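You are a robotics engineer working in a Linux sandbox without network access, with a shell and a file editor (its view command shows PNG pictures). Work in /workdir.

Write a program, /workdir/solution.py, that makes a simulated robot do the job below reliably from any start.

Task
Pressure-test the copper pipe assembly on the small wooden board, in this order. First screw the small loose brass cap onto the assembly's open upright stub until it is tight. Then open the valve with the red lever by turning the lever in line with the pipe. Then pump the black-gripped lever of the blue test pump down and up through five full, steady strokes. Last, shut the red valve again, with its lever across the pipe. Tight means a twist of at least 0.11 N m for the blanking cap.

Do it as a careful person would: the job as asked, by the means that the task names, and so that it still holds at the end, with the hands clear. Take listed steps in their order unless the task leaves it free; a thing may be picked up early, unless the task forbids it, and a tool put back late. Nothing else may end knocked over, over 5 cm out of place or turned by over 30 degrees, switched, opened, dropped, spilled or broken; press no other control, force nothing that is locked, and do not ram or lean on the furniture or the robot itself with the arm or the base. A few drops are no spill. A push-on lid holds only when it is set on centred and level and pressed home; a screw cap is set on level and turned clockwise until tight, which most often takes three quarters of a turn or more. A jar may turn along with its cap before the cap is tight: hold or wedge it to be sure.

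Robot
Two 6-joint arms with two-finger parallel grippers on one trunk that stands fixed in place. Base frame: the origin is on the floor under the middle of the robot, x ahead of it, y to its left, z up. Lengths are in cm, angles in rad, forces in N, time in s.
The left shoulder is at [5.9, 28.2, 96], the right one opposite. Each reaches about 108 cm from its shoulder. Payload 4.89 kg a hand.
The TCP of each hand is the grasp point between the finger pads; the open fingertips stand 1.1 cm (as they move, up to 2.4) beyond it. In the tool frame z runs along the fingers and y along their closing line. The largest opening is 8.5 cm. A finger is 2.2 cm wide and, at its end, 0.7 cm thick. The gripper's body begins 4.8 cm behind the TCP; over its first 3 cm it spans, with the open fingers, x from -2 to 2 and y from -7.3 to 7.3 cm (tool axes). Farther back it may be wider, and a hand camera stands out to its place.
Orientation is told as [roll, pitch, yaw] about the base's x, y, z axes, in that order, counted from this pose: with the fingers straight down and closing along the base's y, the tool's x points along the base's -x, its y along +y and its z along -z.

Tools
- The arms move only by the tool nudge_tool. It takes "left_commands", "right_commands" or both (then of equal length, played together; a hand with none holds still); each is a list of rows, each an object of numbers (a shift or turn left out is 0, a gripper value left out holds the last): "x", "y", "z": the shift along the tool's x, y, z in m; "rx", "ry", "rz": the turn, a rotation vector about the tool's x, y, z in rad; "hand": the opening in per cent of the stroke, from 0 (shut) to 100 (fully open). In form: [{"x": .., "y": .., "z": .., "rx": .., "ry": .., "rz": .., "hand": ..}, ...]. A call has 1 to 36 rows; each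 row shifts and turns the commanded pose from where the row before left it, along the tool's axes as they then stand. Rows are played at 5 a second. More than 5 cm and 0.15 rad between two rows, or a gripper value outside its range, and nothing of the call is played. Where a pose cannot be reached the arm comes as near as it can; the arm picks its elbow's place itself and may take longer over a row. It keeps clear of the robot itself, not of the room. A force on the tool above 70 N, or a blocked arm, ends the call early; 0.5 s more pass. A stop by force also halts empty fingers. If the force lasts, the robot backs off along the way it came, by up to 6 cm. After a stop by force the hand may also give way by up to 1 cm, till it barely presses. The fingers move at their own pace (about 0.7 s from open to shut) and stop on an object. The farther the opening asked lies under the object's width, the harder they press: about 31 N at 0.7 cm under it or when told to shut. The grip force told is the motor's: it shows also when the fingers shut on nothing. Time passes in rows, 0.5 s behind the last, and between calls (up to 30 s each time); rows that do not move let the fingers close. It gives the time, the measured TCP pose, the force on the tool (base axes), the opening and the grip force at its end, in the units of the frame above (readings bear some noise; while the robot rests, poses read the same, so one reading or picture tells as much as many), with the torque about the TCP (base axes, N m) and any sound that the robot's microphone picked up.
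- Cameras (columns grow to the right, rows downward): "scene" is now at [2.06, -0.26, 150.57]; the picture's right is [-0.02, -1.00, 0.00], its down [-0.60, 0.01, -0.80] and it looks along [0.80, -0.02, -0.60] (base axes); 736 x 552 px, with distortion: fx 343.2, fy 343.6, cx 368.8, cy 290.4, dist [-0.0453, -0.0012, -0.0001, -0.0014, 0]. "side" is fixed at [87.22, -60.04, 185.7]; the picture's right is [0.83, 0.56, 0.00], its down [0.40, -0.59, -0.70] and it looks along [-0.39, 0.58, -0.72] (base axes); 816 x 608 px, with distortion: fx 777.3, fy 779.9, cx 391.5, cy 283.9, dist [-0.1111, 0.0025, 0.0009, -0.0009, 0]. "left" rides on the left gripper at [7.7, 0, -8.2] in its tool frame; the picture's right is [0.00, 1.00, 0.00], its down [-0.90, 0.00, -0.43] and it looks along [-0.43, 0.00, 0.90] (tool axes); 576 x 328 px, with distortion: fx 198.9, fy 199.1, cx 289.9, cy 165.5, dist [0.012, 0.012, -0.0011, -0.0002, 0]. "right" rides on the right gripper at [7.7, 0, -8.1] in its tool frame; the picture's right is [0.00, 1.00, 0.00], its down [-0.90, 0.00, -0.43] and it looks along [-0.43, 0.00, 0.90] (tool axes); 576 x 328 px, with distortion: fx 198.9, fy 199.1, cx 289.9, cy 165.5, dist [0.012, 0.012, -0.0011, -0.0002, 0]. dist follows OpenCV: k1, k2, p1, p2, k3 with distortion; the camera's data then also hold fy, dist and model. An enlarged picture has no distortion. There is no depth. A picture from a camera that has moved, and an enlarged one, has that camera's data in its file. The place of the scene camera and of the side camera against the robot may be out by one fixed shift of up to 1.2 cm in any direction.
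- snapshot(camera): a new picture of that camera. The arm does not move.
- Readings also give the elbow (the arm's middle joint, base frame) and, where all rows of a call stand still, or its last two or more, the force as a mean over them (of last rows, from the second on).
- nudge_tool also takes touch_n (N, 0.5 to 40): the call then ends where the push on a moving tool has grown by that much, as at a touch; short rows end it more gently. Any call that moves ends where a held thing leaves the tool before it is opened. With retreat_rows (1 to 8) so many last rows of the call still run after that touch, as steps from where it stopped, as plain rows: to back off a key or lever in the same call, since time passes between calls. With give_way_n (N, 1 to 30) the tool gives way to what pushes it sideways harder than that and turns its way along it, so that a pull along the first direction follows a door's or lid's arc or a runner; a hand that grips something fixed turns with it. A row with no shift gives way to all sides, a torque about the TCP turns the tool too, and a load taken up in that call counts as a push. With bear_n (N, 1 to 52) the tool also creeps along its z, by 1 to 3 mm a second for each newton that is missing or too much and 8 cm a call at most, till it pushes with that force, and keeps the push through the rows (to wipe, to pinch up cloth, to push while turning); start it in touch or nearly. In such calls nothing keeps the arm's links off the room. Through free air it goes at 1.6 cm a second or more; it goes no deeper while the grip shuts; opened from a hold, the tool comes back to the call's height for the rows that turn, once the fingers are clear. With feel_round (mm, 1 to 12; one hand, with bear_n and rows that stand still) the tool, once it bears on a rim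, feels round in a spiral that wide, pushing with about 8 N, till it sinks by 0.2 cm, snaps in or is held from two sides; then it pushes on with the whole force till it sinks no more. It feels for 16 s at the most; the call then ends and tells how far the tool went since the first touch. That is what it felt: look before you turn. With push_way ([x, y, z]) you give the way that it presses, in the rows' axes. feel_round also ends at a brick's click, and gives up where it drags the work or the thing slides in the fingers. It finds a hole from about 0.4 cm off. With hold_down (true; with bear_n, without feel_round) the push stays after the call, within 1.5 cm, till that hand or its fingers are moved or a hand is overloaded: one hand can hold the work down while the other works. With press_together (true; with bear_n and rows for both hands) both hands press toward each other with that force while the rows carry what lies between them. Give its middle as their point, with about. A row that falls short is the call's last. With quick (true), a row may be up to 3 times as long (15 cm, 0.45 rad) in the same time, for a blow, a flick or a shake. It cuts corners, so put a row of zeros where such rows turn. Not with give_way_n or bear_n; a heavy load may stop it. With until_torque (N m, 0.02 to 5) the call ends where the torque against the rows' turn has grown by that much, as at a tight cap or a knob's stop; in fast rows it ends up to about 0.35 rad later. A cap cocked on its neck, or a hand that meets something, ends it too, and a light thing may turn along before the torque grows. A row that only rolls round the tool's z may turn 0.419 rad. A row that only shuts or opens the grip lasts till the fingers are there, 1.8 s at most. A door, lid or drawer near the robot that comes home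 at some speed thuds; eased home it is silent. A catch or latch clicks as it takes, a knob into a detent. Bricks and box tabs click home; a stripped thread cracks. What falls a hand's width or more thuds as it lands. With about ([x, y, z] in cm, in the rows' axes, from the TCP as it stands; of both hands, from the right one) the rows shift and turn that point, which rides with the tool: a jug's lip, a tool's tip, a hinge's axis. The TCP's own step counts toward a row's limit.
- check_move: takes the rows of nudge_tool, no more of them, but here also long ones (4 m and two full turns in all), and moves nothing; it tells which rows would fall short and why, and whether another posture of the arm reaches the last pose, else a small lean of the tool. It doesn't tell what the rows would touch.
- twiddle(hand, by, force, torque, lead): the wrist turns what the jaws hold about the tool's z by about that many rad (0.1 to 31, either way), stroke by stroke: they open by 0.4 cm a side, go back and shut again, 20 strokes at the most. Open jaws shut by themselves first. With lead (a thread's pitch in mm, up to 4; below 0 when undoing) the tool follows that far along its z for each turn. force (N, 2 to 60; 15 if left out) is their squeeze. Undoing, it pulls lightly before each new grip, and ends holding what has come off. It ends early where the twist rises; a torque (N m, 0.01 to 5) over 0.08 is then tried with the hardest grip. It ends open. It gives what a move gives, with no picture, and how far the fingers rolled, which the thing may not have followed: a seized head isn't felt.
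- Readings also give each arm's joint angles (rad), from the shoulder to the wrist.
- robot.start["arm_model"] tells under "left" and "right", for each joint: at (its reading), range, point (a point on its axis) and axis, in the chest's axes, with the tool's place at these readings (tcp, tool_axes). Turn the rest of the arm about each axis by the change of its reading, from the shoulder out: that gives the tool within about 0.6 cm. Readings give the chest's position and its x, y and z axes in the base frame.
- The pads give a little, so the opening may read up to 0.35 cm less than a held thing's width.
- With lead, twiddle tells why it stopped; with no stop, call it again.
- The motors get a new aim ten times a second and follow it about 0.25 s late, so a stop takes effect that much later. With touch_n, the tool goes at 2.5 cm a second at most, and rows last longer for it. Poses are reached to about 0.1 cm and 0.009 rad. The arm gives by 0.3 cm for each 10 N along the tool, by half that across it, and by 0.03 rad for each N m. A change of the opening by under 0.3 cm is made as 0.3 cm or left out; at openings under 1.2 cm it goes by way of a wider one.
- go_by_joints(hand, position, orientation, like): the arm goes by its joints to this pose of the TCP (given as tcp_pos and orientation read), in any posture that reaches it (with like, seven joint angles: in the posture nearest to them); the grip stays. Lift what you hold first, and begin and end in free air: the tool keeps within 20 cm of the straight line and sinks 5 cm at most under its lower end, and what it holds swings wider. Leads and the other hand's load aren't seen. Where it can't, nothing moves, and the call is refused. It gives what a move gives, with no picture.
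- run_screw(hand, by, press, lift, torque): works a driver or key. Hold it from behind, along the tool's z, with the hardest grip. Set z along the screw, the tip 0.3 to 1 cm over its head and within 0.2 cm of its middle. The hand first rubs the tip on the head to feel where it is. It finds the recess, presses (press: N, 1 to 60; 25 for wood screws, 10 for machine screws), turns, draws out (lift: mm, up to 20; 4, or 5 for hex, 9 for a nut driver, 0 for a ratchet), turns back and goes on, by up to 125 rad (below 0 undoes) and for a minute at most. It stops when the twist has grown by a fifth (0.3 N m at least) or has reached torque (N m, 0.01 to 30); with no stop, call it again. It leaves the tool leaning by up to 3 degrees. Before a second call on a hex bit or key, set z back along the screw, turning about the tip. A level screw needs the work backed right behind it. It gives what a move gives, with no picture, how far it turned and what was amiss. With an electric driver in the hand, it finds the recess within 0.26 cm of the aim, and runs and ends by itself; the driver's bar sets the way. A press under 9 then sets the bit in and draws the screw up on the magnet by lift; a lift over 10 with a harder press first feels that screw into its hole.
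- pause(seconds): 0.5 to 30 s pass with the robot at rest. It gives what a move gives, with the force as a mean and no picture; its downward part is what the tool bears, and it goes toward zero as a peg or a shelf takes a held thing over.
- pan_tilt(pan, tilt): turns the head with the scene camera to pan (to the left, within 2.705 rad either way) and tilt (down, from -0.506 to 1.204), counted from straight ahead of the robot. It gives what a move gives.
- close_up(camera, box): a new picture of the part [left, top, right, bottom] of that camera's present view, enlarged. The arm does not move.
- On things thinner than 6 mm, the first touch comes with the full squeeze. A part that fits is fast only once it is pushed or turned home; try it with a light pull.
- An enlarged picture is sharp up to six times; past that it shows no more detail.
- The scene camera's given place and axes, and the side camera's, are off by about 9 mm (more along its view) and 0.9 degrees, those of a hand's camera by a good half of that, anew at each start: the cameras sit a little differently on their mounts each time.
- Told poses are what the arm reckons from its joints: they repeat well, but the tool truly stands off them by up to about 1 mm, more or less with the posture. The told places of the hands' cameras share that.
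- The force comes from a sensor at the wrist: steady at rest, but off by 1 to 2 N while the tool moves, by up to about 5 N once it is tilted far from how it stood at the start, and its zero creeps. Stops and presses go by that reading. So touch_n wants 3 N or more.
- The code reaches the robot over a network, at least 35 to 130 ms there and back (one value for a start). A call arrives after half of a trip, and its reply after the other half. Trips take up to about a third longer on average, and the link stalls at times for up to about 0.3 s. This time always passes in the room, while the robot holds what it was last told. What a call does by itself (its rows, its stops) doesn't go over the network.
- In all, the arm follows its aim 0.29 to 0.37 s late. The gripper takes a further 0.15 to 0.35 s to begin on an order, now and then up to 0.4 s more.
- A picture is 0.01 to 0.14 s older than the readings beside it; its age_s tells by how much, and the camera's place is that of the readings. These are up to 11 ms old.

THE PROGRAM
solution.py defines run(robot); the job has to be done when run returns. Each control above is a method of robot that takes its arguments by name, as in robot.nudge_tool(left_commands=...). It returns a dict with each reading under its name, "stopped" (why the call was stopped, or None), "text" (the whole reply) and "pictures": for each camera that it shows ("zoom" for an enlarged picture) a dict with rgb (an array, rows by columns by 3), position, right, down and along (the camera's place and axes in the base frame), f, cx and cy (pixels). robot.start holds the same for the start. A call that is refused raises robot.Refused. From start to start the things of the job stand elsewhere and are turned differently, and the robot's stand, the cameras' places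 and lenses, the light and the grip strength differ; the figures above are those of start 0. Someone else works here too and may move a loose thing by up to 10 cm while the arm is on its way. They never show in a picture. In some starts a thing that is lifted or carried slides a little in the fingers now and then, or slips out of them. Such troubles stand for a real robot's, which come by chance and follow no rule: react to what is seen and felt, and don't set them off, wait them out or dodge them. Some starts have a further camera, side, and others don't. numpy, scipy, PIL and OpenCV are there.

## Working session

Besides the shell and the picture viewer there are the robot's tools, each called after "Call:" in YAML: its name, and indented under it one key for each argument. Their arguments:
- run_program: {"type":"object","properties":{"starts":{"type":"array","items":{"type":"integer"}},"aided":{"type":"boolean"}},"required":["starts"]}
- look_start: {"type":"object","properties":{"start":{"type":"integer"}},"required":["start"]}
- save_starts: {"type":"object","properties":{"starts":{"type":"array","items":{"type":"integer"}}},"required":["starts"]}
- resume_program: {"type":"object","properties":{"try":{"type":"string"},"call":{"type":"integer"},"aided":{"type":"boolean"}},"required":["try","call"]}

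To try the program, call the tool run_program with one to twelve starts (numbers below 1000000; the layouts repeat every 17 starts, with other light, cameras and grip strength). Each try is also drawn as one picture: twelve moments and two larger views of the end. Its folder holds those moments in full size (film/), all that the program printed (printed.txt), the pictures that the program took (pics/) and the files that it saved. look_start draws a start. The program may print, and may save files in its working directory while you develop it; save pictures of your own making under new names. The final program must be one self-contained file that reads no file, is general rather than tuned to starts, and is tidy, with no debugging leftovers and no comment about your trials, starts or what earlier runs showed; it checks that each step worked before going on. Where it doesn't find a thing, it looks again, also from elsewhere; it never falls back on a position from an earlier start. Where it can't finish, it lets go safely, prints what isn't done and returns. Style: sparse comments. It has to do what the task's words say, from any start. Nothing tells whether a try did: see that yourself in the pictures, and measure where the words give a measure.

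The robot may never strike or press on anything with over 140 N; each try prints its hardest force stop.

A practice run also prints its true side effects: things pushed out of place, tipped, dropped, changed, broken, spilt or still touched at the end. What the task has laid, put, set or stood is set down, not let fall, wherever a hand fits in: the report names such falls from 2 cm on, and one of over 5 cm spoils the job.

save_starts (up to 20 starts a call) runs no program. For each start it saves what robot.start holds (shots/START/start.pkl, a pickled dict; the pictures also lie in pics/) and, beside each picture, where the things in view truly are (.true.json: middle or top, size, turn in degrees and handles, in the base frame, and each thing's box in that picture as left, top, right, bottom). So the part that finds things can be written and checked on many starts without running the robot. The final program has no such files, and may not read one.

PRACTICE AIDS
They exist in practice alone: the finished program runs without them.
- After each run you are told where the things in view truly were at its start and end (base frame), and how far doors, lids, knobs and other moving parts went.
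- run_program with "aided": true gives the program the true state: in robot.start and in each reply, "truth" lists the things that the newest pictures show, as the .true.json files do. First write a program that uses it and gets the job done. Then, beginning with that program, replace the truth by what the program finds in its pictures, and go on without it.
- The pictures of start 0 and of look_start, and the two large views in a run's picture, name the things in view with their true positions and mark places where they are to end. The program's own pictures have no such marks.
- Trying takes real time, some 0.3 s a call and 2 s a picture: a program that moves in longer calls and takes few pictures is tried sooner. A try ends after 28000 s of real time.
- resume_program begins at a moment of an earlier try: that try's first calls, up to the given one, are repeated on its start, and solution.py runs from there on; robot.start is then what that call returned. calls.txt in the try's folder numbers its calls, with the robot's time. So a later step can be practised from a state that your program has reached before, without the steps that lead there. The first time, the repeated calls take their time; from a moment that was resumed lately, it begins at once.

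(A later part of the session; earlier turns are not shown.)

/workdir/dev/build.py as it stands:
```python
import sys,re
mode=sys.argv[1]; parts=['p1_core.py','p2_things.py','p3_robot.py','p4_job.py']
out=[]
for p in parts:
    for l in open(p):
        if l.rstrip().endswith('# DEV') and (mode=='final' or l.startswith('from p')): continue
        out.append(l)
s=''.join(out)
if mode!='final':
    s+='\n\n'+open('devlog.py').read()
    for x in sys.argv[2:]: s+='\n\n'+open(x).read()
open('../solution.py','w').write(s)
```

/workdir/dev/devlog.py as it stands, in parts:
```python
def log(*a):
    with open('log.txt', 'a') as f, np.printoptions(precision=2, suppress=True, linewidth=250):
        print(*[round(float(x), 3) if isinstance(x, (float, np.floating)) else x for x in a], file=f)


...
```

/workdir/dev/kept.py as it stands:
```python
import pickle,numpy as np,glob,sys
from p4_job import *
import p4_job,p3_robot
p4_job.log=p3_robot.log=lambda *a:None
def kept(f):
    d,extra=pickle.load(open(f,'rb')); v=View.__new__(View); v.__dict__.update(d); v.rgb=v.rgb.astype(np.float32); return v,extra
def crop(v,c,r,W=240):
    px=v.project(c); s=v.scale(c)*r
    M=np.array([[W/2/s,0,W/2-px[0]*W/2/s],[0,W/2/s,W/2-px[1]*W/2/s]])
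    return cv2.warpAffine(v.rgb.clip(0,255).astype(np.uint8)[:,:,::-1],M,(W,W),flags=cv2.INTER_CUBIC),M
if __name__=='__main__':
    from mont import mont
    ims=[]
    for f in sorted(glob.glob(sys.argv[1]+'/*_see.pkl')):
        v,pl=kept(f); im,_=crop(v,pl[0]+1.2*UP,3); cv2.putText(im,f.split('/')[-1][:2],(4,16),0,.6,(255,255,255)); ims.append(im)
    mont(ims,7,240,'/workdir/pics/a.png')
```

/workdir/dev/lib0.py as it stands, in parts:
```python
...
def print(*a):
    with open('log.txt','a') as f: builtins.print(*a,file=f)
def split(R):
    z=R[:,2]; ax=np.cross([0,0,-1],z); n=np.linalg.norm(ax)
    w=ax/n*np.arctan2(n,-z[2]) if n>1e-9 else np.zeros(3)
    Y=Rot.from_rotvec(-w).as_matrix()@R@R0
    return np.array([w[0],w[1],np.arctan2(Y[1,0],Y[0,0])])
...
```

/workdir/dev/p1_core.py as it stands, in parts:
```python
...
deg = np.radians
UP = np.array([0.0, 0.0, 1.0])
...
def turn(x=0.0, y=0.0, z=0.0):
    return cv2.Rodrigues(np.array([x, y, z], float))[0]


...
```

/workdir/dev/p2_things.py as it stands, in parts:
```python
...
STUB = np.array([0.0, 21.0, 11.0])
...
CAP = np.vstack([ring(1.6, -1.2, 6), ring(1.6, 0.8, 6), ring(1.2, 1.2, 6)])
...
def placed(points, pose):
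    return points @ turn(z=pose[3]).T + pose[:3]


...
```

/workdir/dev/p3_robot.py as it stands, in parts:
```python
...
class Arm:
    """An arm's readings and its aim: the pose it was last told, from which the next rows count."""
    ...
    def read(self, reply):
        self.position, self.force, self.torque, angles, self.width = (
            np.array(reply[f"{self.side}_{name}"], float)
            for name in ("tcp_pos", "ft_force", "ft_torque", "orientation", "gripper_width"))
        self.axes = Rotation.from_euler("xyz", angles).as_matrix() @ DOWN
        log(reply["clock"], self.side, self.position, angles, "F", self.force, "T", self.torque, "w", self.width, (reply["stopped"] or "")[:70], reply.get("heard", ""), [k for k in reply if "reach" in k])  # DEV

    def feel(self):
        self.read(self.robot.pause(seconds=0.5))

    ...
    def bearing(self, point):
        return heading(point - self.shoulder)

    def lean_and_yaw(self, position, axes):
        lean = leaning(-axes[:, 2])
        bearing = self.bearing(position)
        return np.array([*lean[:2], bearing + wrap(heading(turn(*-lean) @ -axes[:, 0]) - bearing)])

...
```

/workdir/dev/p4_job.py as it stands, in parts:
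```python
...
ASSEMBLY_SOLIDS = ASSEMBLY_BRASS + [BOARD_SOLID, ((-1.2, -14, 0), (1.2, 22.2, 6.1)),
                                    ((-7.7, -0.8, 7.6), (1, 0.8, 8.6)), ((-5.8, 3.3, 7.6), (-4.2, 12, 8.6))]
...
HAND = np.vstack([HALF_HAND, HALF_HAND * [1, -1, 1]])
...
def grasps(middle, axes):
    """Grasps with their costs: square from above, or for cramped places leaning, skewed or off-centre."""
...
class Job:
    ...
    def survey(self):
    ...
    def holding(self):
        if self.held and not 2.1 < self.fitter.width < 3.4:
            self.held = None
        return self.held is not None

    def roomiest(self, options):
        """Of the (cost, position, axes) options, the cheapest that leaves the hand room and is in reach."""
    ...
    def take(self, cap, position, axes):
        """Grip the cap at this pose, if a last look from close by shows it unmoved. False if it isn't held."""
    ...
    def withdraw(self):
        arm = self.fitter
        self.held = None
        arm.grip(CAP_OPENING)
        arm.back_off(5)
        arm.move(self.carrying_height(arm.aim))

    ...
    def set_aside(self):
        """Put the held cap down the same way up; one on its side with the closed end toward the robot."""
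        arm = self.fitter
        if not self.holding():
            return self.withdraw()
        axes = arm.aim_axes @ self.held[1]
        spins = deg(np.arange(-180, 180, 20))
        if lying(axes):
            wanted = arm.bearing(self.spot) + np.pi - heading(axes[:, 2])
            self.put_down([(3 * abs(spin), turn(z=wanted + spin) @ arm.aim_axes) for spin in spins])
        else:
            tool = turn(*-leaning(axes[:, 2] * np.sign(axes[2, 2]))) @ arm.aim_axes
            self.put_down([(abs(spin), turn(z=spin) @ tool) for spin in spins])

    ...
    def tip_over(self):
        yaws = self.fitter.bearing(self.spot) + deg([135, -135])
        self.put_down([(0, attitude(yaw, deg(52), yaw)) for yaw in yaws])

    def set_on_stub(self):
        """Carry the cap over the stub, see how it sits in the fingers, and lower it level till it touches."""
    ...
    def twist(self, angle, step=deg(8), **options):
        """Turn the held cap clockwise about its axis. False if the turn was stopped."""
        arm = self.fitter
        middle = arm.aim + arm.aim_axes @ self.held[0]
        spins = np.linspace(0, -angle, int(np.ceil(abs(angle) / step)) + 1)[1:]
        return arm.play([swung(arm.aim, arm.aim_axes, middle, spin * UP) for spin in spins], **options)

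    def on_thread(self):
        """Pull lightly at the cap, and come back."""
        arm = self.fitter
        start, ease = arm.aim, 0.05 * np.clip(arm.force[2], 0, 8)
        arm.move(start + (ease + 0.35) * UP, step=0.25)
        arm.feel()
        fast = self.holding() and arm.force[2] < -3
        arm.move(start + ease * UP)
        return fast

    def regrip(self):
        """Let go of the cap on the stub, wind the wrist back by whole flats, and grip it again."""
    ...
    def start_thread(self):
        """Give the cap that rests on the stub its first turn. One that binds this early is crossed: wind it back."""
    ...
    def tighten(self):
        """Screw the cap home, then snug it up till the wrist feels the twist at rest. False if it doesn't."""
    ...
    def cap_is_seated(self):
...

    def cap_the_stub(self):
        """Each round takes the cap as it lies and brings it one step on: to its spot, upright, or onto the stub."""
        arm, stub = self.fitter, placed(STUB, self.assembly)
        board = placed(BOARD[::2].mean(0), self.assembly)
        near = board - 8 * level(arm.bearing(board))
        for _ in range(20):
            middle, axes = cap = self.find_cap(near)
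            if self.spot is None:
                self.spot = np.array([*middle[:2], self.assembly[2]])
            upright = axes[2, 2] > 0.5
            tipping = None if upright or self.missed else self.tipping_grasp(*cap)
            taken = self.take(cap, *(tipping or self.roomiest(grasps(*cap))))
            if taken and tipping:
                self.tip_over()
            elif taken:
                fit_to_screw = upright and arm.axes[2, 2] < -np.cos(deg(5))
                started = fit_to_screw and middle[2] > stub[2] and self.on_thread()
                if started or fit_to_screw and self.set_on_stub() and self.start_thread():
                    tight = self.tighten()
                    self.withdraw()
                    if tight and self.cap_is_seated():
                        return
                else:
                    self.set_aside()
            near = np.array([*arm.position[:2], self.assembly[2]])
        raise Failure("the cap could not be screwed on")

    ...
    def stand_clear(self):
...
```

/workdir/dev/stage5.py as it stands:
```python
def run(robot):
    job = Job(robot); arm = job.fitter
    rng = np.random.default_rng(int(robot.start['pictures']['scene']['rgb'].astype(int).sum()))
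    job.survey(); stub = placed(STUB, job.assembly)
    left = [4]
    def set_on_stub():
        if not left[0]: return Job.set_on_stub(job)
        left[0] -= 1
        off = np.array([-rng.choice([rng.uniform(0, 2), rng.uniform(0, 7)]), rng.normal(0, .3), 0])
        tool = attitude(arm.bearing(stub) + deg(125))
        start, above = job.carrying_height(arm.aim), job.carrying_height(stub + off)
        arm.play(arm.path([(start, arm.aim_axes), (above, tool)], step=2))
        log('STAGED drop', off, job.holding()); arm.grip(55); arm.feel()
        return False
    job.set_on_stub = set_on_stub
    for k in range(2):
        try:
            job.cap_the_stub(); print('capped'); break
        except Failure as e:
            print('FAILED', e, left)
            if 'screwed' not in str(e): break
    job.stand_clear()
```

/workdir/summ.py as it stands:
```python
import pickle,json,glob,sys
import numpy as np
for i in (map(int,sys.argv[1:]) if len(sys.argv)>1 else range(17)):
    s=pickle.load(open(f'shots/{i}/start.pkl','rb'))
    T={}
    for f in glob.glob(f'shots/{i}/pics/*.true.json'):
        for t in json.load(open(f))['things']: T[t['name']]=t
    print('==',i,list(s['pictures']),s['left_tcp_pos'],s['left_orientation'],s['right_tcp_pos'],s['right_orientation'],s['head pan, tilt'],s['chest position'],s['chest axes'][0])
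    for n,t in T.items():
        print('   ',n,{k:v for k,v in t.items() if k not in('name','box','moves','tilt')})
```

```bash
cd /workdir/dev; grep -h '^see' ../runs/01[5-8]_*/log.txt | awk '{print $2, $3}' | sort -k2 -n | head -30 | tr '\n' ';'; echo; grep -h '^held' ../runs/01[5-8]_*/log.txt | awk '{print $2}' | sort -n | tr '\n' ' '; echo;  grep -h '^seated' ../runs/01[5-8]_*/log.txt | awk '{print $2}' | sort -n | tr '\n' ' '
cat > t11.py <<'E'
from kept import *
import time
pose=np.array([75,3,90,0,0.]); sh=np.array([5.9,28.2,96])
LO=np.array([s[0] for s in ASSEMBLY_SOLIDS]); HI=np.array([s[1] for s in ASSEMBLY_SOLIDS])
def room(position,axes):
    p=position+HAND@axes.T-pose[:3]
    g=np.linalg.norm(p[:,None]-np.clip(p[:,None],LO,HI),axis=2).min()
    return min(g,p[HAND[:,2]<-2,2].min()-.5)
class A: shoulder=sh
A.bearing=Arm.bearing; A.lean_and_yaw=Arm.lean_and_yaw; arm=A()
def feasible(middle,axes):
    for c,p,t in sorted(grasps(middle,axes),key=lambda o:o[0]):
        if abs(arm.lean_and_yaw(p,t)[2]-arm.bearing(p))<deg(165) and room(p,t)>.1: return c
rng=np.random.default_rng(0); S=[]
while len(S)<300:
    x,y=rng.uniform(-13,6),rng.uniform(0,28); z=1.8 if (-6<x<6 and -8<y<25) else 0
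    ly=rng.random()<.6; ax=turn(z=rng.uniform(0,6.28))@turn(x=np.pi/2*ly); c=np.array([x,y,z+(1.39 if ly else 1.2)])
    p=c+CAP@ax.T*.98
    if (np.linalg.norm(p[:,None]-np.clip(p[:,None],LO,HI),axis=2)==0).any(): continue
    S.append((c+pose[:3],ax))
S.append((pose[:3]+[-2.9,17.1,3.2],turn(z=deg(126+90))@turn(x=np.pi/2)))
for c,a in S:
    t=time.time(); k=feasible(c,a)
    if k is None or k>9: print((c-pose[:3]).round(1),a[:,2].round(1),k,round(time.time()-t,1))
E
python t11.py
```

```text
left 0.336;left 0.371;left 0.515;left 0.573;left 0.574;left 0.605;left 0.627;left 0.641;left 0.705;left 0.71;left 0.735;left 0.738;left 0.74;left 0.742;left 0.743;left 0.75;left 0.754;left 0.754;left 0.757;left 0.762;left 0.764;left 0.766;left 0.771;left 0.771;left 0.773;left 0.785;left 0.792;left 0.797;left 0.8;left 0.803;
0.564 0.575 0.599 0.649 0.657 0.659 0.66 0.669 0.671 0.707 0.707 0.715 0.735 0.786 
0.704 0.709 0.732 0.744 0.773 0.8 0.838 0.84 0.843 0.857 0.863 0.886 0.889 0.918 [-5.3  5.6  3.2] [-0.5  0.9  0. ] None 1.3
[-3.9  6.5  3. ] [0. 0. 1.] None 1.2
[-3.1  2.5  3. ] [0. 0. 1.] None 1.0
[-3.3  0.7  3.2] [-0.7 -0.7  0. ] 17.962634015954634 1.4
[ 2.7 19.1  3. ] [0. 0. 1.] 10.108652381980153 0.7
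[-3.   6.3  3. ] [0. 0. 1.] None 1.3
[-4.2  8.   3.2] [-0.9  0.3  0. ] None 1.4
[-4.8 14.3  3.2] [-1.  -0.2  0. ] None 1.4
[-3.5  5.6  3. ] [0. 0. 1.] None 1.2
[-7.8 15.8  1.2] [0. 0. 1.] 12.726646259971647 1.0
[-3.9 15.4  3.2] [0.3 1.  0. ] 15.344640137963141 0.9
[-4.5  8.2  3.2] [-0.8 -0.6  0. ] None 1.2
[-5.7  8.1  3. ] [0. 0. 1.] None 1.1
[-4.1 15.5  3.2] [-1. -0.  0.] 17.962634015954634 1.2
[-3.9  5.5  3.2] [ 0.3 -1.   0. ] None 1.2
[-8.5  4.9  1.4] [-0.9  0.4  0. ] 11.344640137963141 0.5
[-4.7 14.9  3. ] [0. 0. 1.] 15.344640137963141 1.0
[-4.1 15.5  3.2] [ 0.3 -0.9  0. ] 15.344640137963141 1.0
[-7.7 13.6  1.4] [1.  0.1 0. ] 14.726646259971647 0.8
[-3.7  4.8  3.2] [-0.7  0.8  0. ] None 1.3
[-2.9  4.   3. ] [0. 0. 1.] None 1.1
[-5.5 14.   3.2] [0.9 0.5 0. ] 10.108652381980153 0.4
[-5.1  2.4  3.2] [-0.5  0.9  0. ] None 1.3
[-3.7  0.9  3.2] [0.1 1.  0. ] 15.344640137963141 1.1
[-4.8  3.7  3. ] [0. 0. 1.] None 1.2
[-2.8  3.4  3. ] [0. 0. 1.] None 1.2
[-4.5  0.2  3.2] [-0.9  0.4  0. ] 13.962634015954636 0.9
[-4.1 15.9  3.2] [-0.3  1.   0. ] 15.344640137963141 1.0
[-7.8 15.   1.4] [0.9 0.4 0. ] 17.34464013796314 1.2
[-5.8  1.1  3.2] [0.1 1.  0. ] 11.344640137963141 0.5
[-2.9 17.1  3.2] [-0.6  0.8  0. ] 17.962634015954634 1.2
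```

```bash
cd /workdir/dev; python - <<'E'
s=open('p4_job.py').read()
def rep(a,b):
    global s
    assert s.count(a)==1,(s.count(a),a)
    s=s.replace(a,b)
rep("(ease + 0.35) * UP","(ease + 0.45) * UP")
rep('''        if not self.holding():
            return self.withdraw()
        axes''','''        if not self.holding():
            self.withdraw()
            return
        axes''')
rep('''    def cap_the_stub(self):
        """Each round takes the cap as it lies and brings it one step on: to its spot, upright, or onto the stub."""
        arm, stub = self.fitter, placed(STUB, self.assembly)
''','''    def screw_on(self):
        """Screw the held, upright cap onto the stub. False unless it is then both felt and seen to be home."""
        started = self.fitter.position[2] > placed(STUB, self.assembly)[2] and self.on_thread()
        if not started and not (self.set_on_stub() and self.start_thread()):
            self.set_aside()
            return False
        tight = self.tighten()
        self.withdraw()
        return tight and self.cap_is_seated()

    def cap_the_stub(self):
        """Each round takes the cap as it lies and brings it one step on: to its spot, upright, or onto the stub."""
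        arm = self.fitter
''')
a=s.index("            taken = self.take(cap"); b=s.index("            near = np.array([*arm.position[:2]")
s=s[:a]+'''            if self.take(cap, *(tipping or self.roomiest(grasps(*cap)))):
                if tipping:
                    self.tip_over()
                elif not upright or arm.axes[2, 2] > -np.cos(deg(5)):
                    self.set_aside()
                elif self.screw_on():
                    return
'''+s[b:]
open('p4_job.py','w').write(s)
E
grep -il crack ../runs/*/log.txt ../runs/*/printed.txt; grep -h '^twist' ../runs/*/log.txt | awk '{print $2}' | sort -n | tail -8
cat > stage7.py <<'E'
def run(robot):
    job = Job(robot); arm = job.fitter
    job.survey(); job.cap_the_stub()
    slack = job.regrip()
    for k in range(25):
        job.twist(deg(0.4)); arm.feel()
        print(k, round(arm.torque[2] - slack, 2), end='; ')
        if arm.torque[2] - slack > 1.3: break
    job.withdraw(); job.stand_clear()
E
python build.py dev stage7.py
```

```text
0.5
0.52
0.52
0.54
0.56
0.57
0.61
0.63
```

Call:
run_program:
  starts: [5]

```text
start 5: the program ran to its end; ended at 171 s after 131 calls; force stops 0; side effects: none; picture: runs/020_start5/film.png
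truly, at the start (base frame, cm): test manifold middle [74.0, 11.5, 95.5], turned -90.0 degrees; test line valve middle [71.7, 3.0, 98.1], turned to 0.0 degrees (shut 0.0, open 90.0); test pump lever middle [71.3, -30.0, 121.9], turned to -0.0 degrees (shut 0.0, open 30.0)
truly, at the end (base frame, cm): test manifold middle [74.0, 11.5, 95.5], turned -90.0 degrees; test line valve middle [71.7, 3.0, 98.1], turned to 0.0 degrees (shut 0.0, open 90.0); test pump lever middle [71.3, -30.0, 121.9], turned to -0.0 degrees (shut 0.0, open 30.0)
truly, parts that move: test line valve turns from 0 (shut) to 90 (open) degrees: 0 at the start, 0 to 0 on the way, 0 at the end; test pump lever turns from 0 (shut) to 30 (open) degrees: -0 at the start, -0 to -0 on the way, -0 at the end; release valve turns from 0 (shut) to 90 (open) degrees: 0 at the start, 0 to 0 on the way, 0 at the end; pipe bender lever turns from 0 (shut) to 130 (open) degrees: 0 at the start, 0 to 0 on the way, 0 at the end; spanners drawer slides from 0 (shut) to 360 (open) mm: 0 at the start, 0 to 0 on the way, 0 at the end
0 0.41; 1 0.64; 2 0.83; 3 1.05; 4 1.06; 5 1.06; 6 1.02; 7 1.02; 8 1.04; 9 1.02; 10 0.85; 11 0.92; 12 0.99; 13 0.93; 14 0.99; 15 0.89; 16 0.96; 17 0.88; 18 0.96; 19 0.95; 20 0.86; 21 0.94; 22 0.93; 23 0.81; 24 0.92;
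```

```bash
cd /workdir/dev; tail -62 ../runs/020_start5/log.txt | cut -c1-170 | awk 'NR%3==0'; python summ.py ../runs/020_start5
```

```text
107.7 left [ 74.96  24.12 106.22] [ 0.   -0.    2.04] F [-0.5 -0.1  0.1] T [ 0.02 -0.07  0.02] w 4.73   []
110.7 left [ 74.94  24.11 103.84] [ 0.   -0.    2.03] F [-0.6 -0.2  0.6] T [ 0.02 -0.09  0.02] w 4.73   []
114.7 left [ 74.95  24.11 103.85] [-0.01  0.    2.04] F [-0.7  0.3  0.8] T [-0.02 -0.27  0.43] w 2.87   []
117.6 left [ 74.94  24.11 103.85] [-0.01  0.    2.04] F [-0.8 -0.8  0.1] T [ 0.04 -0.12  0.86] w 2.87   []
120.6 left [ 74.94  24.12 103.85] [-0.01  0.01  2.04] F [-1.9 -0.7  0.2] T [-0.01 -0.38  1.07] w 2.87   []
123.5 left [ 74.94  24.12 103.84] [-0.01  0.01  2.03] F [-1.8 -0.7  0.4] T [-0.01 -0.35  1.11] w 2.87   []
126.5 left [ 74.95  24.12 103.84] [-0.    0.01  2.02] F [-0.3 -0.6  0.2] T [-0.02 -0.12  1.04] w 2.93   []
129.3 left [ 74.95  24.12 103.84] [-0.01  0.01  2.01] F [-0.7 -0.3  0.4] T [-0.09 -0.07  1.08] w 2.93   []
132.4 left [ 74.95  24.12 103.84] [-0.01  0.01  2.  ] F [-0.9 -0.4  0.6] T [-0.04 -0.11  1.04] w 2.93   []
135.3 left [ 74.96  24.11 103.83] [-0.01  0.01  1.98] F [-0.6 -0.4  0.3] T [-0.04 -0.2   0.98] w 2.96   []
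138.4 left [ 74.95  24.12 103.83] [-0.01  0.01  1.98] F [-0.7 -0.1  0.4] T [-0.09 -0.07  1.01] w 2.96   []
141.2 left [ 74.96  24.1  103.83] [-0.01  0.    1.96] F [-0.1 -0.7  0.2] T [-0.03 -0.03  1.01] w 2.96   []
144.3 left [ 74.97  24.1  103.82] [-0.01  0.    1.96] F [-1.2 -1.1 -0.1] T [ 0.04 -0.29  0.91] w 2.99   []
147.1 left [ 74.97  24.1  103.82] [-0.    0.01  1.94] F [-0.7 -0.4  0.5] T [-0.06 -0.22  0.94] w 2.99   []
150.2 left [ 74.97  24.11 103.82] [-0.01  0.01  1.94] F [-0.4 -0.3  0.3] T [-0.03 -0.04  0.98] w 2.99   []
153.0 left [ 74.98  24.09 103.82] [-0.    0.    1.92] F [-0.4 -0.4  0.3] T [-0.07 -0.17  0.94] w 3.04   []
156.1 left [ 74.97  24.1  103.81] [-0.01  0.01  1.91] F [0.1 0.1 0.3] T [-0.1   0.03  0.96] w 3.04   []
159.1 left [ 74.98  24.09 103.81] [-0.01  0.    1.9 ] F [ 0.7 -0.2  0.5] T [-0.01  0.06  0.87] w 3.04   []
162.2 left [ 74.97  24.09 103.81] [-0.01  0.01  1.89] F [ 0.2 -0.2  0.3] T [-0.08  0.04  0.94] w 3.04   []
165.4 left [ 74.94  24.1  108.85] [-0.    0.    1.86] F [-0.1 -0.6 -0.3] T [ 0.07 -0.01  0.01] w 4.73   []
== ../runs/020_start5
U(-13.9,7.0,1.2) ok held 0.667[-0.18 -0.    1.36] touch True [ 0.01  0.02 -0.01] T-0.16 T0.19 T0.35 seated 0.863
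```

```bash
cd /workdir/dev; python build.py dev stage5.py
```

```text
(no output)
```

Call:
run_program:
  starts: [17,20,21,2,7,9]

```text
start 17: the program ran to its end; ended at 765 s after 489 calls; force stops 0; side effects: test cap tipped; test cap on the floor; picture: runs/021_start17/film.png
truly, at the start (base frame, cm): test manifold middle [74.0, 11.5, 95.5], turned -90.0 degrees; test line valve middle [71.7, 3.0, 98.1], turned to 0.0 degrees (shut 0.0, open 90.0); test pump lever middle [71.3, -30.0, 121.9], turned to -0.0 degrees (shut 0.0, open 30.0); pipe bender lever middle [65.6, 43.1, 96.7], turned to 0.0 degrees (shut 0.0, open 130.0); release valve middle [70.0, 10.6, 98.1], turned to 0.0 degrees (shut 0.0, open 90.0); blanking cap middle [61.0, 10.0, 91.2], turned 180.0 degrees; last length of the copper pipe middle [60.0, 57.2, 90.5], turned to -0.0 degrees (shut 0.0, open 45.0)
truly, at the end (base frame, cm): test manifold middle [74.0, 11.5, 95.5], turned -90.0 degrees; test line valve middle [71.7, 3.0, 98.1], turned to 0.0 degrees (shut 0.0, open 90.0); test pump lever middle [71.3, -30.0, 121.9], turned to -0.0 degrees (shut 0.0, open 30.0)
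truly, parts that move: test line valve turns from 0 (shut) to 90 (open) degrees: 0 at the start, 0 to 0 on the way, 0 at the end; test pump lever turns from 0 (shut) to 30 (open) degrees: -0 at the start, -0 to -0 on the way, -0 at the end; pipe bender lever turns from 0 (shut) to 130 (open) degrees: 0 at the start, 0 to 0 on the way, -0 at the end; release valve turns from 0 (shut) to 90 (open) degrees: 0 at the start, 0 to 0 on the way, 0 at the end; last length of the copper pipe turns from 0 (shut) to 45 (open) degrees: -0 at the start, -0 to -0 on the way, -0 at the end; spanners drawer slides from 0 (shut) to 360 (open) mm: 0 at the start, 0 to 0 on the way, 0 at the end; third length of the copper pipe turns from 0 (shut) to 45 (open) degrees: -0 at the start, -0 to -0 on the way, -0 at the end; second length of the copper pipe turns from 0 (shut) to 45 (open) degrees: -0 at the start, -0 to -0 on the way, -0 at the end
FAILED the cap could not be screwed on [1]
FAILED the cap is not in sight [0]

start 20: the program ran to its end; ended at 649 s after 386 calls; force stops 0; side effects: none; picture: runs/021_start20/film.png
truly, at the start (base frame, cm): test manifold middle [79.0, 6.5, 95.5], turned -90.0 degrees; test line valve middle [76.7, -2.0, 98.1], turned to 0.0 degrees (shut 0.0, open 90.0); test pump lever middle [76.3, -35.0, 121.9], turned to -0.0 degrees (shut 0.0, open 30.0); pipe bender lever middle [70.6, 38.1, 96.7], turned to 0.0 degrees (shut 0.0, open 130.0); release valve middle [75.0, 5.6, 98.1], turned to 0.0 degrees (shut 0.0, open 90.0); blanking cap middle [66.0, 5.0, 91.2], turned 180.0 degrees
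truly, at the end (base frame, cm): test manifold middle [79.0, 6.5, 95.5], turned -90.0 degrees; test line valve middle [76.7, -2.0, 98.1], turned to 0.0 degrees (shut 0.0, open 90.0); test pump lever middle [76.3, -35.0, 121.9], turned to -0.0 degrees (shut 0.0, open 30.0)
truly, parts that move: test line valve turns from 0 (shut) to 90 (open) degrees: 0 at the start, 0 to 0 on the way, 0 at the end; test pump lever turns from 0 (shut) to 30 (open) degrees: -0 at the start, -0 to -0 on the way, -0 at the end; pipe bender lever turns from 0 (shut) to 130 (open) degrees: 0 at the start, 0 to 0 on the way, 0 at the end; release valve turns from 0 (shut) to 90 (open) degrees: 0 at the start, 0 to 0 on the way, 0 at the end; spanners drawer slides from 0 (shut) to 360 (open) mm: 0 at the start, 0 to 0 on the way, 0 at the end; last length of the copper pipe turns from 0 (shut) to 45 (open) degrees: -0 at the start, -0 to -0 on the way, -0 at the end
capped

start 21: the program ran to its end; ended at 439 s after 258 calls; force stops 0; side effects: none; picture: runs/021_start21/film.png
truly, at the start (base frame, cm): test manifold middle [79.0, 16.5, 95.5], turned -90.0 degrees; test line valve middle [76.7, 8.0, 98.1], turned to 0.0 degrees (shut 0.0, open 90.0); test pump lever middle [76.3, -25.0, 121.9], turned to -0.0 degrees (shut 0.0, open 30.0)
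truly, at the end (base frame, cm): test manifold middle [79.0, 16.5, 95.5], turned -90.0 degrees; test line valve middle [76.7, 8.0, 98.1], turned to 0.0 degrees (shut 0.0, open 90.0); test pump lever middle [76.3, -25.0, 121.9], turned to -0.0 degrees (shut 0.0, open 30.0)
truly, parts that move: test line valve turns from 0 (shut) to 90 (open) degrees: 0 at the start, 0 to 0 on the way, 0 at the end; test pump lever turns from 0 (shut) to 30 (open) degrees: -0 at the start, -0 to -0 on the way, -0 at the end; release valve turns from 0 (shut) to 90 (open) degrees: 0 at the start, 0 to 0 on the way, 0 at the end; pipe bender lever turns from 0 (shut) to 130 (open) degrees: 0 at the start, 0 to 0 on the way, 0 at the end; spanners drawer slides from 0 (shut) to 360 (open) mm: 0 at the start, 0 to 0 on the way, 0 at the end; last length of the copper pipe turns from 0 (shut) to 45 (open) degrees: -0 at the start, -0 to -0 on the way, -0 at the end
capped

start 2: the program ran to its end; ended at 990 s after 614 calls; force stops 0; side effects: none; picture: runs/021_start2/film.png
truly, at the start (base frame, cm): test manifold middle [74.0, 6.5, 95.5], turned -90.0 degrees; test line valve middle [71.7, -2.0, 98.1], turned to 0.0 degrees (shut 0.0, open 90.0); test pump lever middle [71.3, -35.0, 121.9], turned to -0.0 degrees (shut 0.0, open 30.0)
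truly, at the end (base frame, cm): test manifold middle [74.0, 6.5, 95.5], turned -90.0 degrees; test line valve middle [71.7, -2.0, 98.1], turned to 0.0 degrees (shut 0.0, open 90.0); test pump lever middle [71.3, -35.0, 121.9], turned to -0.0 degrees (shut 0.0, open 30.0)
truly, parts that move: test line valve turns from 0 (shut) to 90 (open) degrees: 0 at the start, 0 to 0 on the way, 0 at the end; test pump lever turns from 0 (shut) to 30 (open) degrees: -0 at the start, -0 to -0 on the way, -0 at the end; release valve turns from 0 (shut) to 90 (open) degrees: 0 at the start, 0 to 0 on the way, 0 at the end; pipe bender lever turns from 0 (shut) to 130 (open) degrees: 0 at the start, 0 to 3.1 on the way, 2.9 at the end; spanners drawer slides from 0 (shut) to 360 (open) mm: 0 at the start, 0 to 0 on the way, 0 at the end; last length of the copper pipe turns from 0 (shut) to 45 (open) degrees: -0 at the start, -0 to -0 on the way, -0 at the end; third length of the copper pipe turns from 0 (shut) to 45 (open) degrees: -0 at the start, -0 to -0 on the way, -0 at the end; second length of the copper pipe turns from 0 (shut) to 45 (open) degrees: -0 at the start, -0 to -0 on the way, -0 at the end
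FAILED the cap could not be screwed on [2]
capped

start 7: the program ran to its end; ended at 669 s after 421 calls; force stops 0; side effects: none; picture: runs/021_start7/film.png
truly, at the start (base frame, cm): test manifold middle [74.0, 11.5, 95.5], turned -90.0 degrees; test line valve middle [71.7, 3.0, 98.1], turned to 0.0 degrees (shut 0.0, open 90.0); test pump lever middle [71.3, -30.0, 121.9], turned to -0.0 degrees (shut 0.0, open 30.0)
truly, at the end (base frame, cm): test manifold middle [74.0, 11.5, 95.5], turned -90.0 degrees; test line valve middle [71.7, 3.0, 98.1], turned to 0.0 degrees (shut 0.0, open 90.0); test pump lever middle [71.3, -30.0, 121.9], turned to -0.0 degrees (shut 0.0, open 30.0)
truly, parts that move: test line valve turns from 0 (shut) to 90 (open) degrees: 0 at the start, 0 to 0 on the way, 0 at the end; test pump lever turns from 0 (shut) to 30 (open) degrees: -0 at the start, -0 to -0 on the way, -0 at the end; release valve turns from 0 (shut) to 90 (open) degrees: 0 at the start, 0 to 0 on the way, 0 at the end; pipe bender lever turns from 0 (shut) to 130 (open) degrees: 0 at the start, 0 to 0 on the way, 0 at the end; last length of the copper pipe turns from 0 (shut) to 45 (open) degrees: -0 at the start, -0 to -0 on the way, -0 at the end; third length of the copper pipe turns from 0 (shut) to 45 (open) degrees: -0 at the start, -0 to -0 on the way, -0 at the end; second length of the copper pipe turns from 0 (shut) to 45 (open) degrees: -0 at the start, -0 to -0 on the way, -0 at the end; spanners drawer slides from 0 (shut) to 360 (open) mm: 0 at the start, 0 to 0 on the way, 0 at the end
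capped

start 9: the program ran to its end; ended at 1705 s after 1424 calls; force stops 0; side effects: test cap tipped; picture: runs/021_start9/film.png
truly, at the start (base frame, cm): test manifold middle [74.0, 11.5, 95.5], turned -90.0 degrees; test line valve middle [71.7, 3.0, 98.1], turned to 0.0 degrees (shut 0.0, open 90.0); test pump lever middle [71.3, -30.0, 121.9], turned to -0.0 degrees (shut 0.0, open 30.0)
truly, at the end (base frame, cm): test manifold middle [74.0, 11.5, 95.5], turned -90.0 degrees; test line valve middle [71.7, 3.0, 98.1], turned to 0.0 degrees (shut 0.0, open 90.0); test pump lever middle [71.3, -30.0, 121.9], turned to -0.0 degrees (shut 0.0, open 30.0)
truly, parts that move: test line valve turns from 0 (shut) to 90 (open) degrees: 0 at the start, 0 to 0 on the way, 0 at the end; test pump lever turns from 0 (shut) to 30 (open) degrees: -0 at the start, -0 to -0 on the way, -0 at the end; release valve turns from 0 (shut) to 90 (open) degrees: 0 at the start, 0 to 0 on the way, 0 at the end; pipe bender lever turns from 0 (shut) to 130 (open) degrees: 0 at the start, 0 to 2.6 on the way, 1.5 at the end; last length of the copper pipe turns from 0 (shut) to 45 (open) degrees: -0 at the start, -0 to -0 on the way, -0 at the end; spanners drawer slides from 0 (shut) to 360 (open) mm: 0 at the start, 0 to 0 on the way, 0 at the end; third length of the copper pipe turns from 0 (shut) to 45 (open) degrees: 0 at the start, 0 to 0 on the way, 0 at the end; second length of the copper pipe turns from 0 (shut) to 45 (open) degrees: -0 at the start, -0 to -0 on the way, -0 at the end
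FAILED the cap could not be screwed on [3]
FAILED the cap could not be screwed on [3]
```

```bash
cd /workdir/dev; python summ.py ../runs/021_* | cut -c1-1800
```

```text
== ../runs/021_start17
U(-13.9,7.1,1.2) ok 
 DROP[-0.9  0.4] I(-10.5,32.3,1.2) L47(-9.0,31.0,1.4) s=-0.035 I(-10.5,32.3,1.2) BUMP[-10.4  32.2  10. ] ok BUMP[-10.5  32.3   8.7] I(-10.5,32.3,1.2) ok BUMP[-10.5  32.3   8.3] I(-10.5,32.3,1.2) BUMP[-10.4  32.2  10. ] ok I(-10.4,32.3,1.3) s=0.601 BUMP[-10.5  32.2   4.8] ok L47(-9.0,31.0,1.4) s=-0.021 I(-10.5,32.3,1.2) BUMP[-10.4  32.3  10. ] ok I(-10.5,32.3,1.2) s=0.506 BUMP[-10.5  32.2   7.2] ok I(-10.5,32.2,1.3) s=0.508 BUMP[-10.4  32.2   6.4] ok BUMP[-10.4  32.2  10. ] I(-10.5,32.3,1.2) ok BUMP[-10.4  32.3   5. ] I(-10.5,32.3,1.2) ok SLIP[-8. 31. 15.] I(-8.9,31.8,1.2) ok I(-13.8,7.2,1.2) ok L-65(-15.0,7.6,1.4) ok L161(-14.1,7.2,1.4) ok U(-14.0,7.5,1.2) ok SLIP[-10.  13.  16.] 
 DROP[-5.2  0.4] U(-12.0,11.1,1.2) ok 
 DROP[-1.2 -0.2] I(-11.6,17.6,1.3) ok I(-13.9,7.3,1.2) ok L-63(-13.5,7.9,1.4) ok L161(-14.0,7.3,1.4) ok U(-14.1,7.5,1.2) ok 
 DROP[-6.4  0.4] head:L-176(-31.4,-73.4,1.4) s=0.053 head:L-175(-33.2,-73.1,1.4) s=0.028 L160(22.0,-27.2,1.4) s=-0.133
== ../runs/021_start2
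U(-13.9,7.0,1.2) ok SLIP[-12.   9.  16.] 
 DROP[-0.7  0.3] U(-14.0,7.2,1.2) ok 
 DROP[-0.5  0.3] head:U(-13.0,39.1,1.3) ok BUMP[-12.6  39.1  10.8] U(-12.7,39.1,1.2) BUMP[-12.6  39.   10.6] ok BUMP[-12.6  39.1  10.8] U(-12.7,39.1,1.2) BUMP[-12.6  39.1  10.8] ok BUMP[-12.6  39.   10.6] U(-12.6,39.1,1.2) BUMP[-12.6  39.2  10.8] ok BUMP[-12.6  39.1  10.8] U(-12.7,39.1,1.2) BUMP[-12.7  39.   10.6] ok BUMP[-12.6  39.2  10.8] U(-12.7,39.1,1.2) BUMP[-12.6  39.1  10.8] ok BUMP[-12.7  39.   10.6] U(-12.6,39.1,1.2) BUMP[-12.6  39.2  10.8] ok BUMP[-8.8 38.1  9.6] U(-12.7,39.1,1.2) ok BUMP[-14.1  39.4   3.7] U(-12.7,39.1,1.2) BUMP[-9.8 41.8  9.8] ok BUMP[-15.3  36.4  11. ] U(-12.6,39.1,1.2) BUMP[-11.6  35.5  11. ] ok U(-12.7,39.2,1.2) BUMP[-13.   40.6   3.8] ok U(-12.7,39.1,1.2) ok BUMP[-13.1  40.4   3.7] U(-12.7,39.1,1.2) BUMP[-11.7  35.4  10.3] ok BUMP[-15.4  36.4  10.9] U(-12.6,39.1,1.2) BUMP[-9.8 42.   9.9] ok U(-12.8,39.1,1.2) U(-13.7,7.3,1.2) ok SLIP[-14.   7.  12.] 
 DROP[-0.1 -0.6] U(-13.7,7.7,1.2) ok SLIP[-14.   8.  16.] 
 DROP[-0.  -0.2] L102(-17.5,8.5,1.4) ok L157(-14.0,7.3,1.4) ok SLIP[-15.   7.   6.] I(-16.1,10.5,1.2) ok I(-13.9,7.2,1.2) ok SLIP[-16.   7.   6.] I(-15.8,7.2,1.2) ok L22(-14.8,7.8,1.4) ok L76(-14.0,7.2,1.4) ok L157(-13.9,7.3,1.4) ok U(-14.1,7.2,1.2) ok held 0.635[-0.25  0.03  1.27] touch True [ 0.03 -0.05  0.08] T-0.04 T0.21 T0.42 seated 0.829
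== ../runs/021_start20
U(-13.9,7.1,1.2) ok 
 DROP[-1.5 -0. ] I(-5.1,21.4,3.0) ok I(-13.9,6.9,1.2) ok L24(-14.7,7.4,1.4) ok L79(-13.9,7.0,1.4) ok L158(-13.9,7.1,1.4) ok U(-14.1,6.8,1.2) ok 
 DROP[-1.2  0.2] L74(-8.0,20.0,1.5) ok L158(-13.8,7.1,1.4) ok U(-14.0,6.9,1.2) ok 
 DROP[-0.4  0.3] U(-0.4,21.2,12.2) ok 
 DROP[-5.8 -0.2] I(-9.9,21.0,1.2) ok I(-13.8,7.0,1.2) ok L21(-14.2,6.1,1.4) ok L78(-13.9,6.9,1.4) ok L158(-13.9,7.1,1.4) ok U(-13.9,6.9,1.2) ok held 0.625[-0.1   0.08  1.32] touch True [0.03 0.08 0.02] T-0.15 T0.24 T0.53 seated 0.876
== ../runs/021_start21
U(-14.0,7.0,1.2) ok 
 DROP[-1.1  0.2] head:U(-22.0,18.4,1.2) ok U(-21.7,18.5,1.2) 
 DROP[-1.4 -0.4] L152(-3.8,18.0,3.2) ok L168(-13.7,7.2,1.4) ok U(-13.9,7.3,1.2) ok 
 DROP[-2.   0.2] head:L-47(-21.1,15.8,1.4) ok L-47(-20.9,15.9,1.5) L167(-13.8,7.1,1.4) ok U(-13.9,7.3,1.2) ok 
 DROP[-3.8 -0.1] U(-3.7,20.9,3.0) ok U(-13.8,7.1,1.2) ok held 0.688[ 0.01 -0.13  1.4 ] touch True [-0.13 -0.02 -0.06] T-0.15 T0.17 T0.55 seated 0.808
== ../runs/021_start7
U(-14.0,7.0,1.2) ok 
 DROP[-1.9  0.4] L124(-10.6,18.5,1.4) ok L161(-13.9,6.9,1.4) ok U(-13.7,7.1,1.2) ok 
 DROP[-6.6 -0.2] L-149(-17.5,19.0,1.4) ok SLIP[-16.  15.  16.] L-104(-11.5,18.9,1.5) ok SLIP[-12.  19.  11.] L-105(-10.3,19.1,1.4) ok SLIP[-12.  14.  16.] L-130(-11.3,15.6,1.5) ok SLIP[-12.  13.  16.] L-140(-11.5,14.6,1.4) ok L161(-13.8,7.1,1.4) ok U(-13.8,7.2,1.2) ok SLIP[-14.   8.  16.] 
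 DROP[-6.6 -0.4] L110(-10.8,-0.7,1.4) ok L161(-13.8,6.7,1.4) ok U(-13.9,7.1,1.2) ok SLIP[-14.   7.  13.] 
 DROP[-1.9  0.2] I(-12.8,12.8,1.2) ok I(-13.9,7.0,1.2) ok L-62(-13.4,7.7,1.4) ok L161(-13.7,7.0,1.4) ok U(-13.7,7.0,1.2) ok held 0.787[ 0.26 -0.16  1.33] touch True [-0.12 -0.03  0.  ] T-0.02 T0.2 T0.44 seated 0.883
== ../runs/021_start9
U(-13.9,7.0,1.2) ok 
 DROP[-1.2  0.6] L-171(-5.4,40.2,1.4) L8(-5.1,40.1,1.4) s=0.011 L-171(-5.5,40.1,1.4) s=0.146 head:L-173(-3.6,40.3,1.4) s=-0.169 head:L106(-33.4,-73.3,1.4) s=0.023 head:L-174(-3.6,40.4,1.4) s=-0.181 L-171(-5.4,40.2,1.4) ok BUMP[-5.4 40.2  8.5] L-171(-5.5,40.2,1.4) s=0.112 head:L105(-33.3,-73.3,1.4) s=0.047 head:L-174(-3.6,40.3,1.4) s=-0.167 L-171(-5.4,40.2,1.4) L130(-4.1,38.3,1.4) s=0.023 L8(-5.1,40.2,1.4) s=0.095 head:L105(-33.3,-73.3,1.4) s=0.056 head:L-174(-3.6,40.3,1.4) s=-0.163 L-171(-5.4,40.2,1.4) U(-5.1,40.0,1.2) s=0.068 L-171(-5.5,40.1,1.4) s=0.111 head:L105(-33.3,-73.3,1.4) s=0.075 head:L-174(-3.6,40.4,1.4) s=-0.157 L-171(-5.4,40.2,1.4) ok BUMP[-5.4 40.2  8.5] L-171(-5.5,40.1,1.4) s=0.09 head:L105(-33.3,-73.3,1.4) s=0.044 head:L-174(-3.6,40.3,1.4) s=-0.152 L-171(-5.4,40.2,1.4) L132(-4.1,38.4,1.4) s=0.035 L8(-5.1,40.2,1.4) s=0.09 head:L-176(-33.3,-73.7,1.4) s=0.056 head:L-174(-3.6,40.3,1.4) s=-0.141 L-171(-5.4,40.2,1.4) ok BUMP[-2.5 40.5  6.6] REACH L-172(-5.5,40.1,1.4) s=0.619 BUMP[-9.2 39.7  8.5] L155(-3.0,39.8,1.4) s=0.006 head:L-177(-33.3,-73.7,1.4) s=0.095 head:L-174(-3.6,40.4,1.4) s=-0.134 L-171(-5.4,40.2,1.4) BUMP[-5.9 43.9  8.4] L151(-3.8,39.3,1.4) s=-0.026 head:L156(-33.2,-73.5,1.4) s=0.044 head:L158(-3.1,39.9,1.4) s=-0.229 L-171(-5.4,40.2,1.4) L-169(-5.5,40.1,1.4) s=0.452 L-171(-5.5,40.1,1.4) s=0.433 head:L105(-33.3,-73.3,1.4) s=0.054 head:L-175(-3.6,40.3,1.4) s=-0.12 L-171(-5.4,40.2,1.4) ok BUMP[-5.1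 38.   5.1] L-171(-5.4,40.2,1.4) s=0.318 head:L148(-2.8,39.5,1.4) s=-0.055 head:L105(-33.3,-73.3,1.4) s=0.051 head:L-174(-3.6,40.3,1.4) s=-0.172 L-171(-5.4,40.2,1.4) BUMP[-5.9 43.9  8.4] L134(-3.8,39.0,1.4) s=-0.04 head:L105(-33.3,-73.3,1.4) s=0.067 head:L-175(-3.6,40.3,1.4) s=-0.122 L-171(-5.4,40.2,1.4) s=0.638 ok BUMP[-5.3 40.1  8.5] L8(-5.1,40.2,1.4) s=0
```

```bash
cd /workdir/dev; cat > slips.py <<'E'
import sys,re,glob,numpy as np
def vec(s): return np.array(s.split(),float)
n=0
for d in sorted(glob.glob('../runs/0*')):
    try: L=open(d+'/log.txt').read().splitlines()
    except: continue
    A=None
    for i,l in enumerate(L):
        V=re.findall(r'\[([-\d. e+]+)\]',l)
        if l.startswith('assembly'): A=vec(V[0])[:3]
        if 'left the tool' in l and A is not None:
            nxt=next((m for m in L[i:] if m.startswith('see') and float(m.split()[2])>.5),None)
            print(d[8:],(vec(V[0])-A).round(1),'->',None if nxt is None else (vec(re.findall(r'\[([-\d. e+]+)\]',nxt)[0])-A).round(1))
E
python slips.py
```

```text
012_start3 [-14.9   7.6  15.7] -> [-19.2   7.8   1.4]
012_start3 [-15.2   7.1  14.9] -> [-8.2  5.2  1.5]
014_start3 [-14.7   7.4   6.2] -> [-17.2   6.1   1.1]
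014_start3 [-14.8   7.2   6. ] -> [-17.1   6.1   1.1]
015_start11 [-14.    7.9  15.8] -> [-14.1   6.9   1.2]
015_start11 [-0.  21.  15.7] -> [-4.9 22.3  3.2]
015_start4 [-12.2  19.5  15.7] -> [-12.6  17.3   1.2]
015_start4 [-12.5  17.2  13.4] -> [-12.5  17.6   1.2]
015_start8 [-12.2  19.3  15.7] -> [-12.5  16.5   1.2]
017_start17 [-14.6   7.6   6.1] -> [-16.4  11.    1.4]
017_start17 [-14.5   7.5   5.9] -> [-11.7   8.3   1.2]
017_start17 [-14.8   7.7   6. ] -> [-9.2  9.2  1.4]
017_start3 [-14.5   7.4   6.3] -> [-12.9   6.4   1.2]
017_start3 [-15.8   6.9   6.2] -> [-14.4   3.5   1.4]
017_start3 [-15.    6.6   5.9] -> [-16.1   7.4   1.4]
017_start3 [-13.9   6.9  12.5] -> [-15.4   5.6   1.2]
017_start5 [-14.    7.1   6. ] -> [-14.8   6.6   1.4]
017_start5 [-15.1   6.3   6.3] -> [-14.9   6.8   1.2]
018_start22 [-13.2   7.8  15.6] -> [-14.    7.1   1.2]
021_start17 [-8.1 31.3 14.6] -> [-8.9 31.8  1.2]
021_start17 [-10.4  13.2  15.7] -> [-12.   11.1   1.2]
021_start2 [-11.7   9.4  15.7] -> [-14.    7.2   1.2]
021_start2 [-13.8   7.3  12.5] -> [-13.7   7.7   1.2]
021_start2 [-13.6   7.9  15.6] -> [-17.5   8.5   1.4]
021_start2 [-15.3   7.1   5.9] -> [-16.1  10.5   1.2]
021_start2 [-16.2   7.1   6. ] -> [-15.8   7.2   1.2]
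021_start7 [-16.2  14.7  15.7] -> [-11.5  18.9   1.5]
021_start7 [-11.6  18.9  10.9] -> [-10.3  19.1   1.4]
021_start7 [-12.   13.6  15.8] -> [-11.3  15.6   1.5]
021_start7 [-12.3  12.7  15.6] -> [-11.5  14.6   1.4]
021_start7 [-13.6   7.7  15.5] -> [-10.8  -0.7   1.4]
021_start7 [-14.    7.   13.5] -> [-12.8  12.8   1.2]
```

View /workdir/runs/021_start9/film.png

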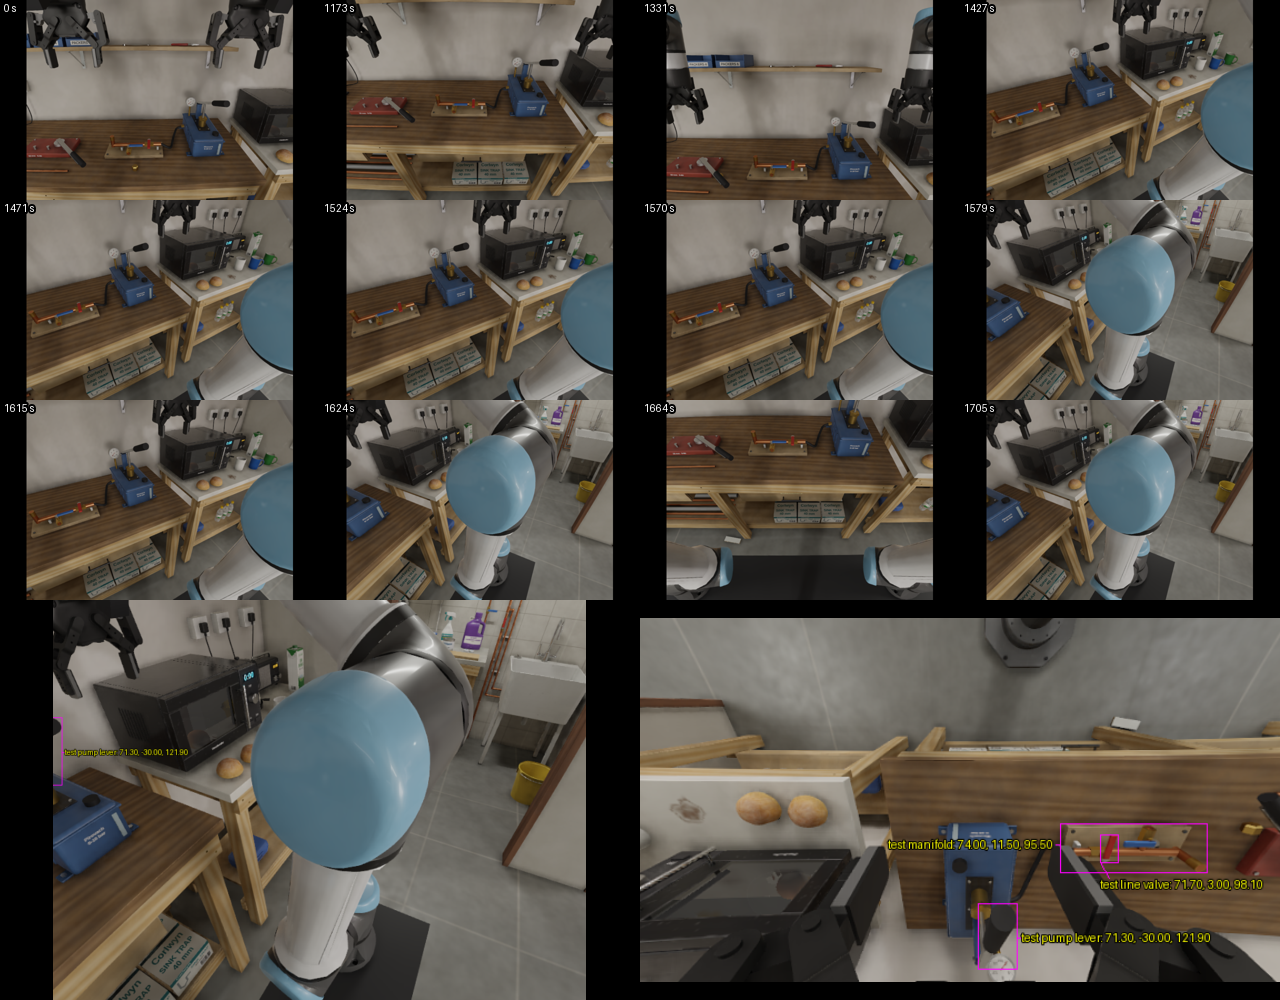

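```bash
cd /workdir/dev; python build.py dev
```

```text
(no output)
```

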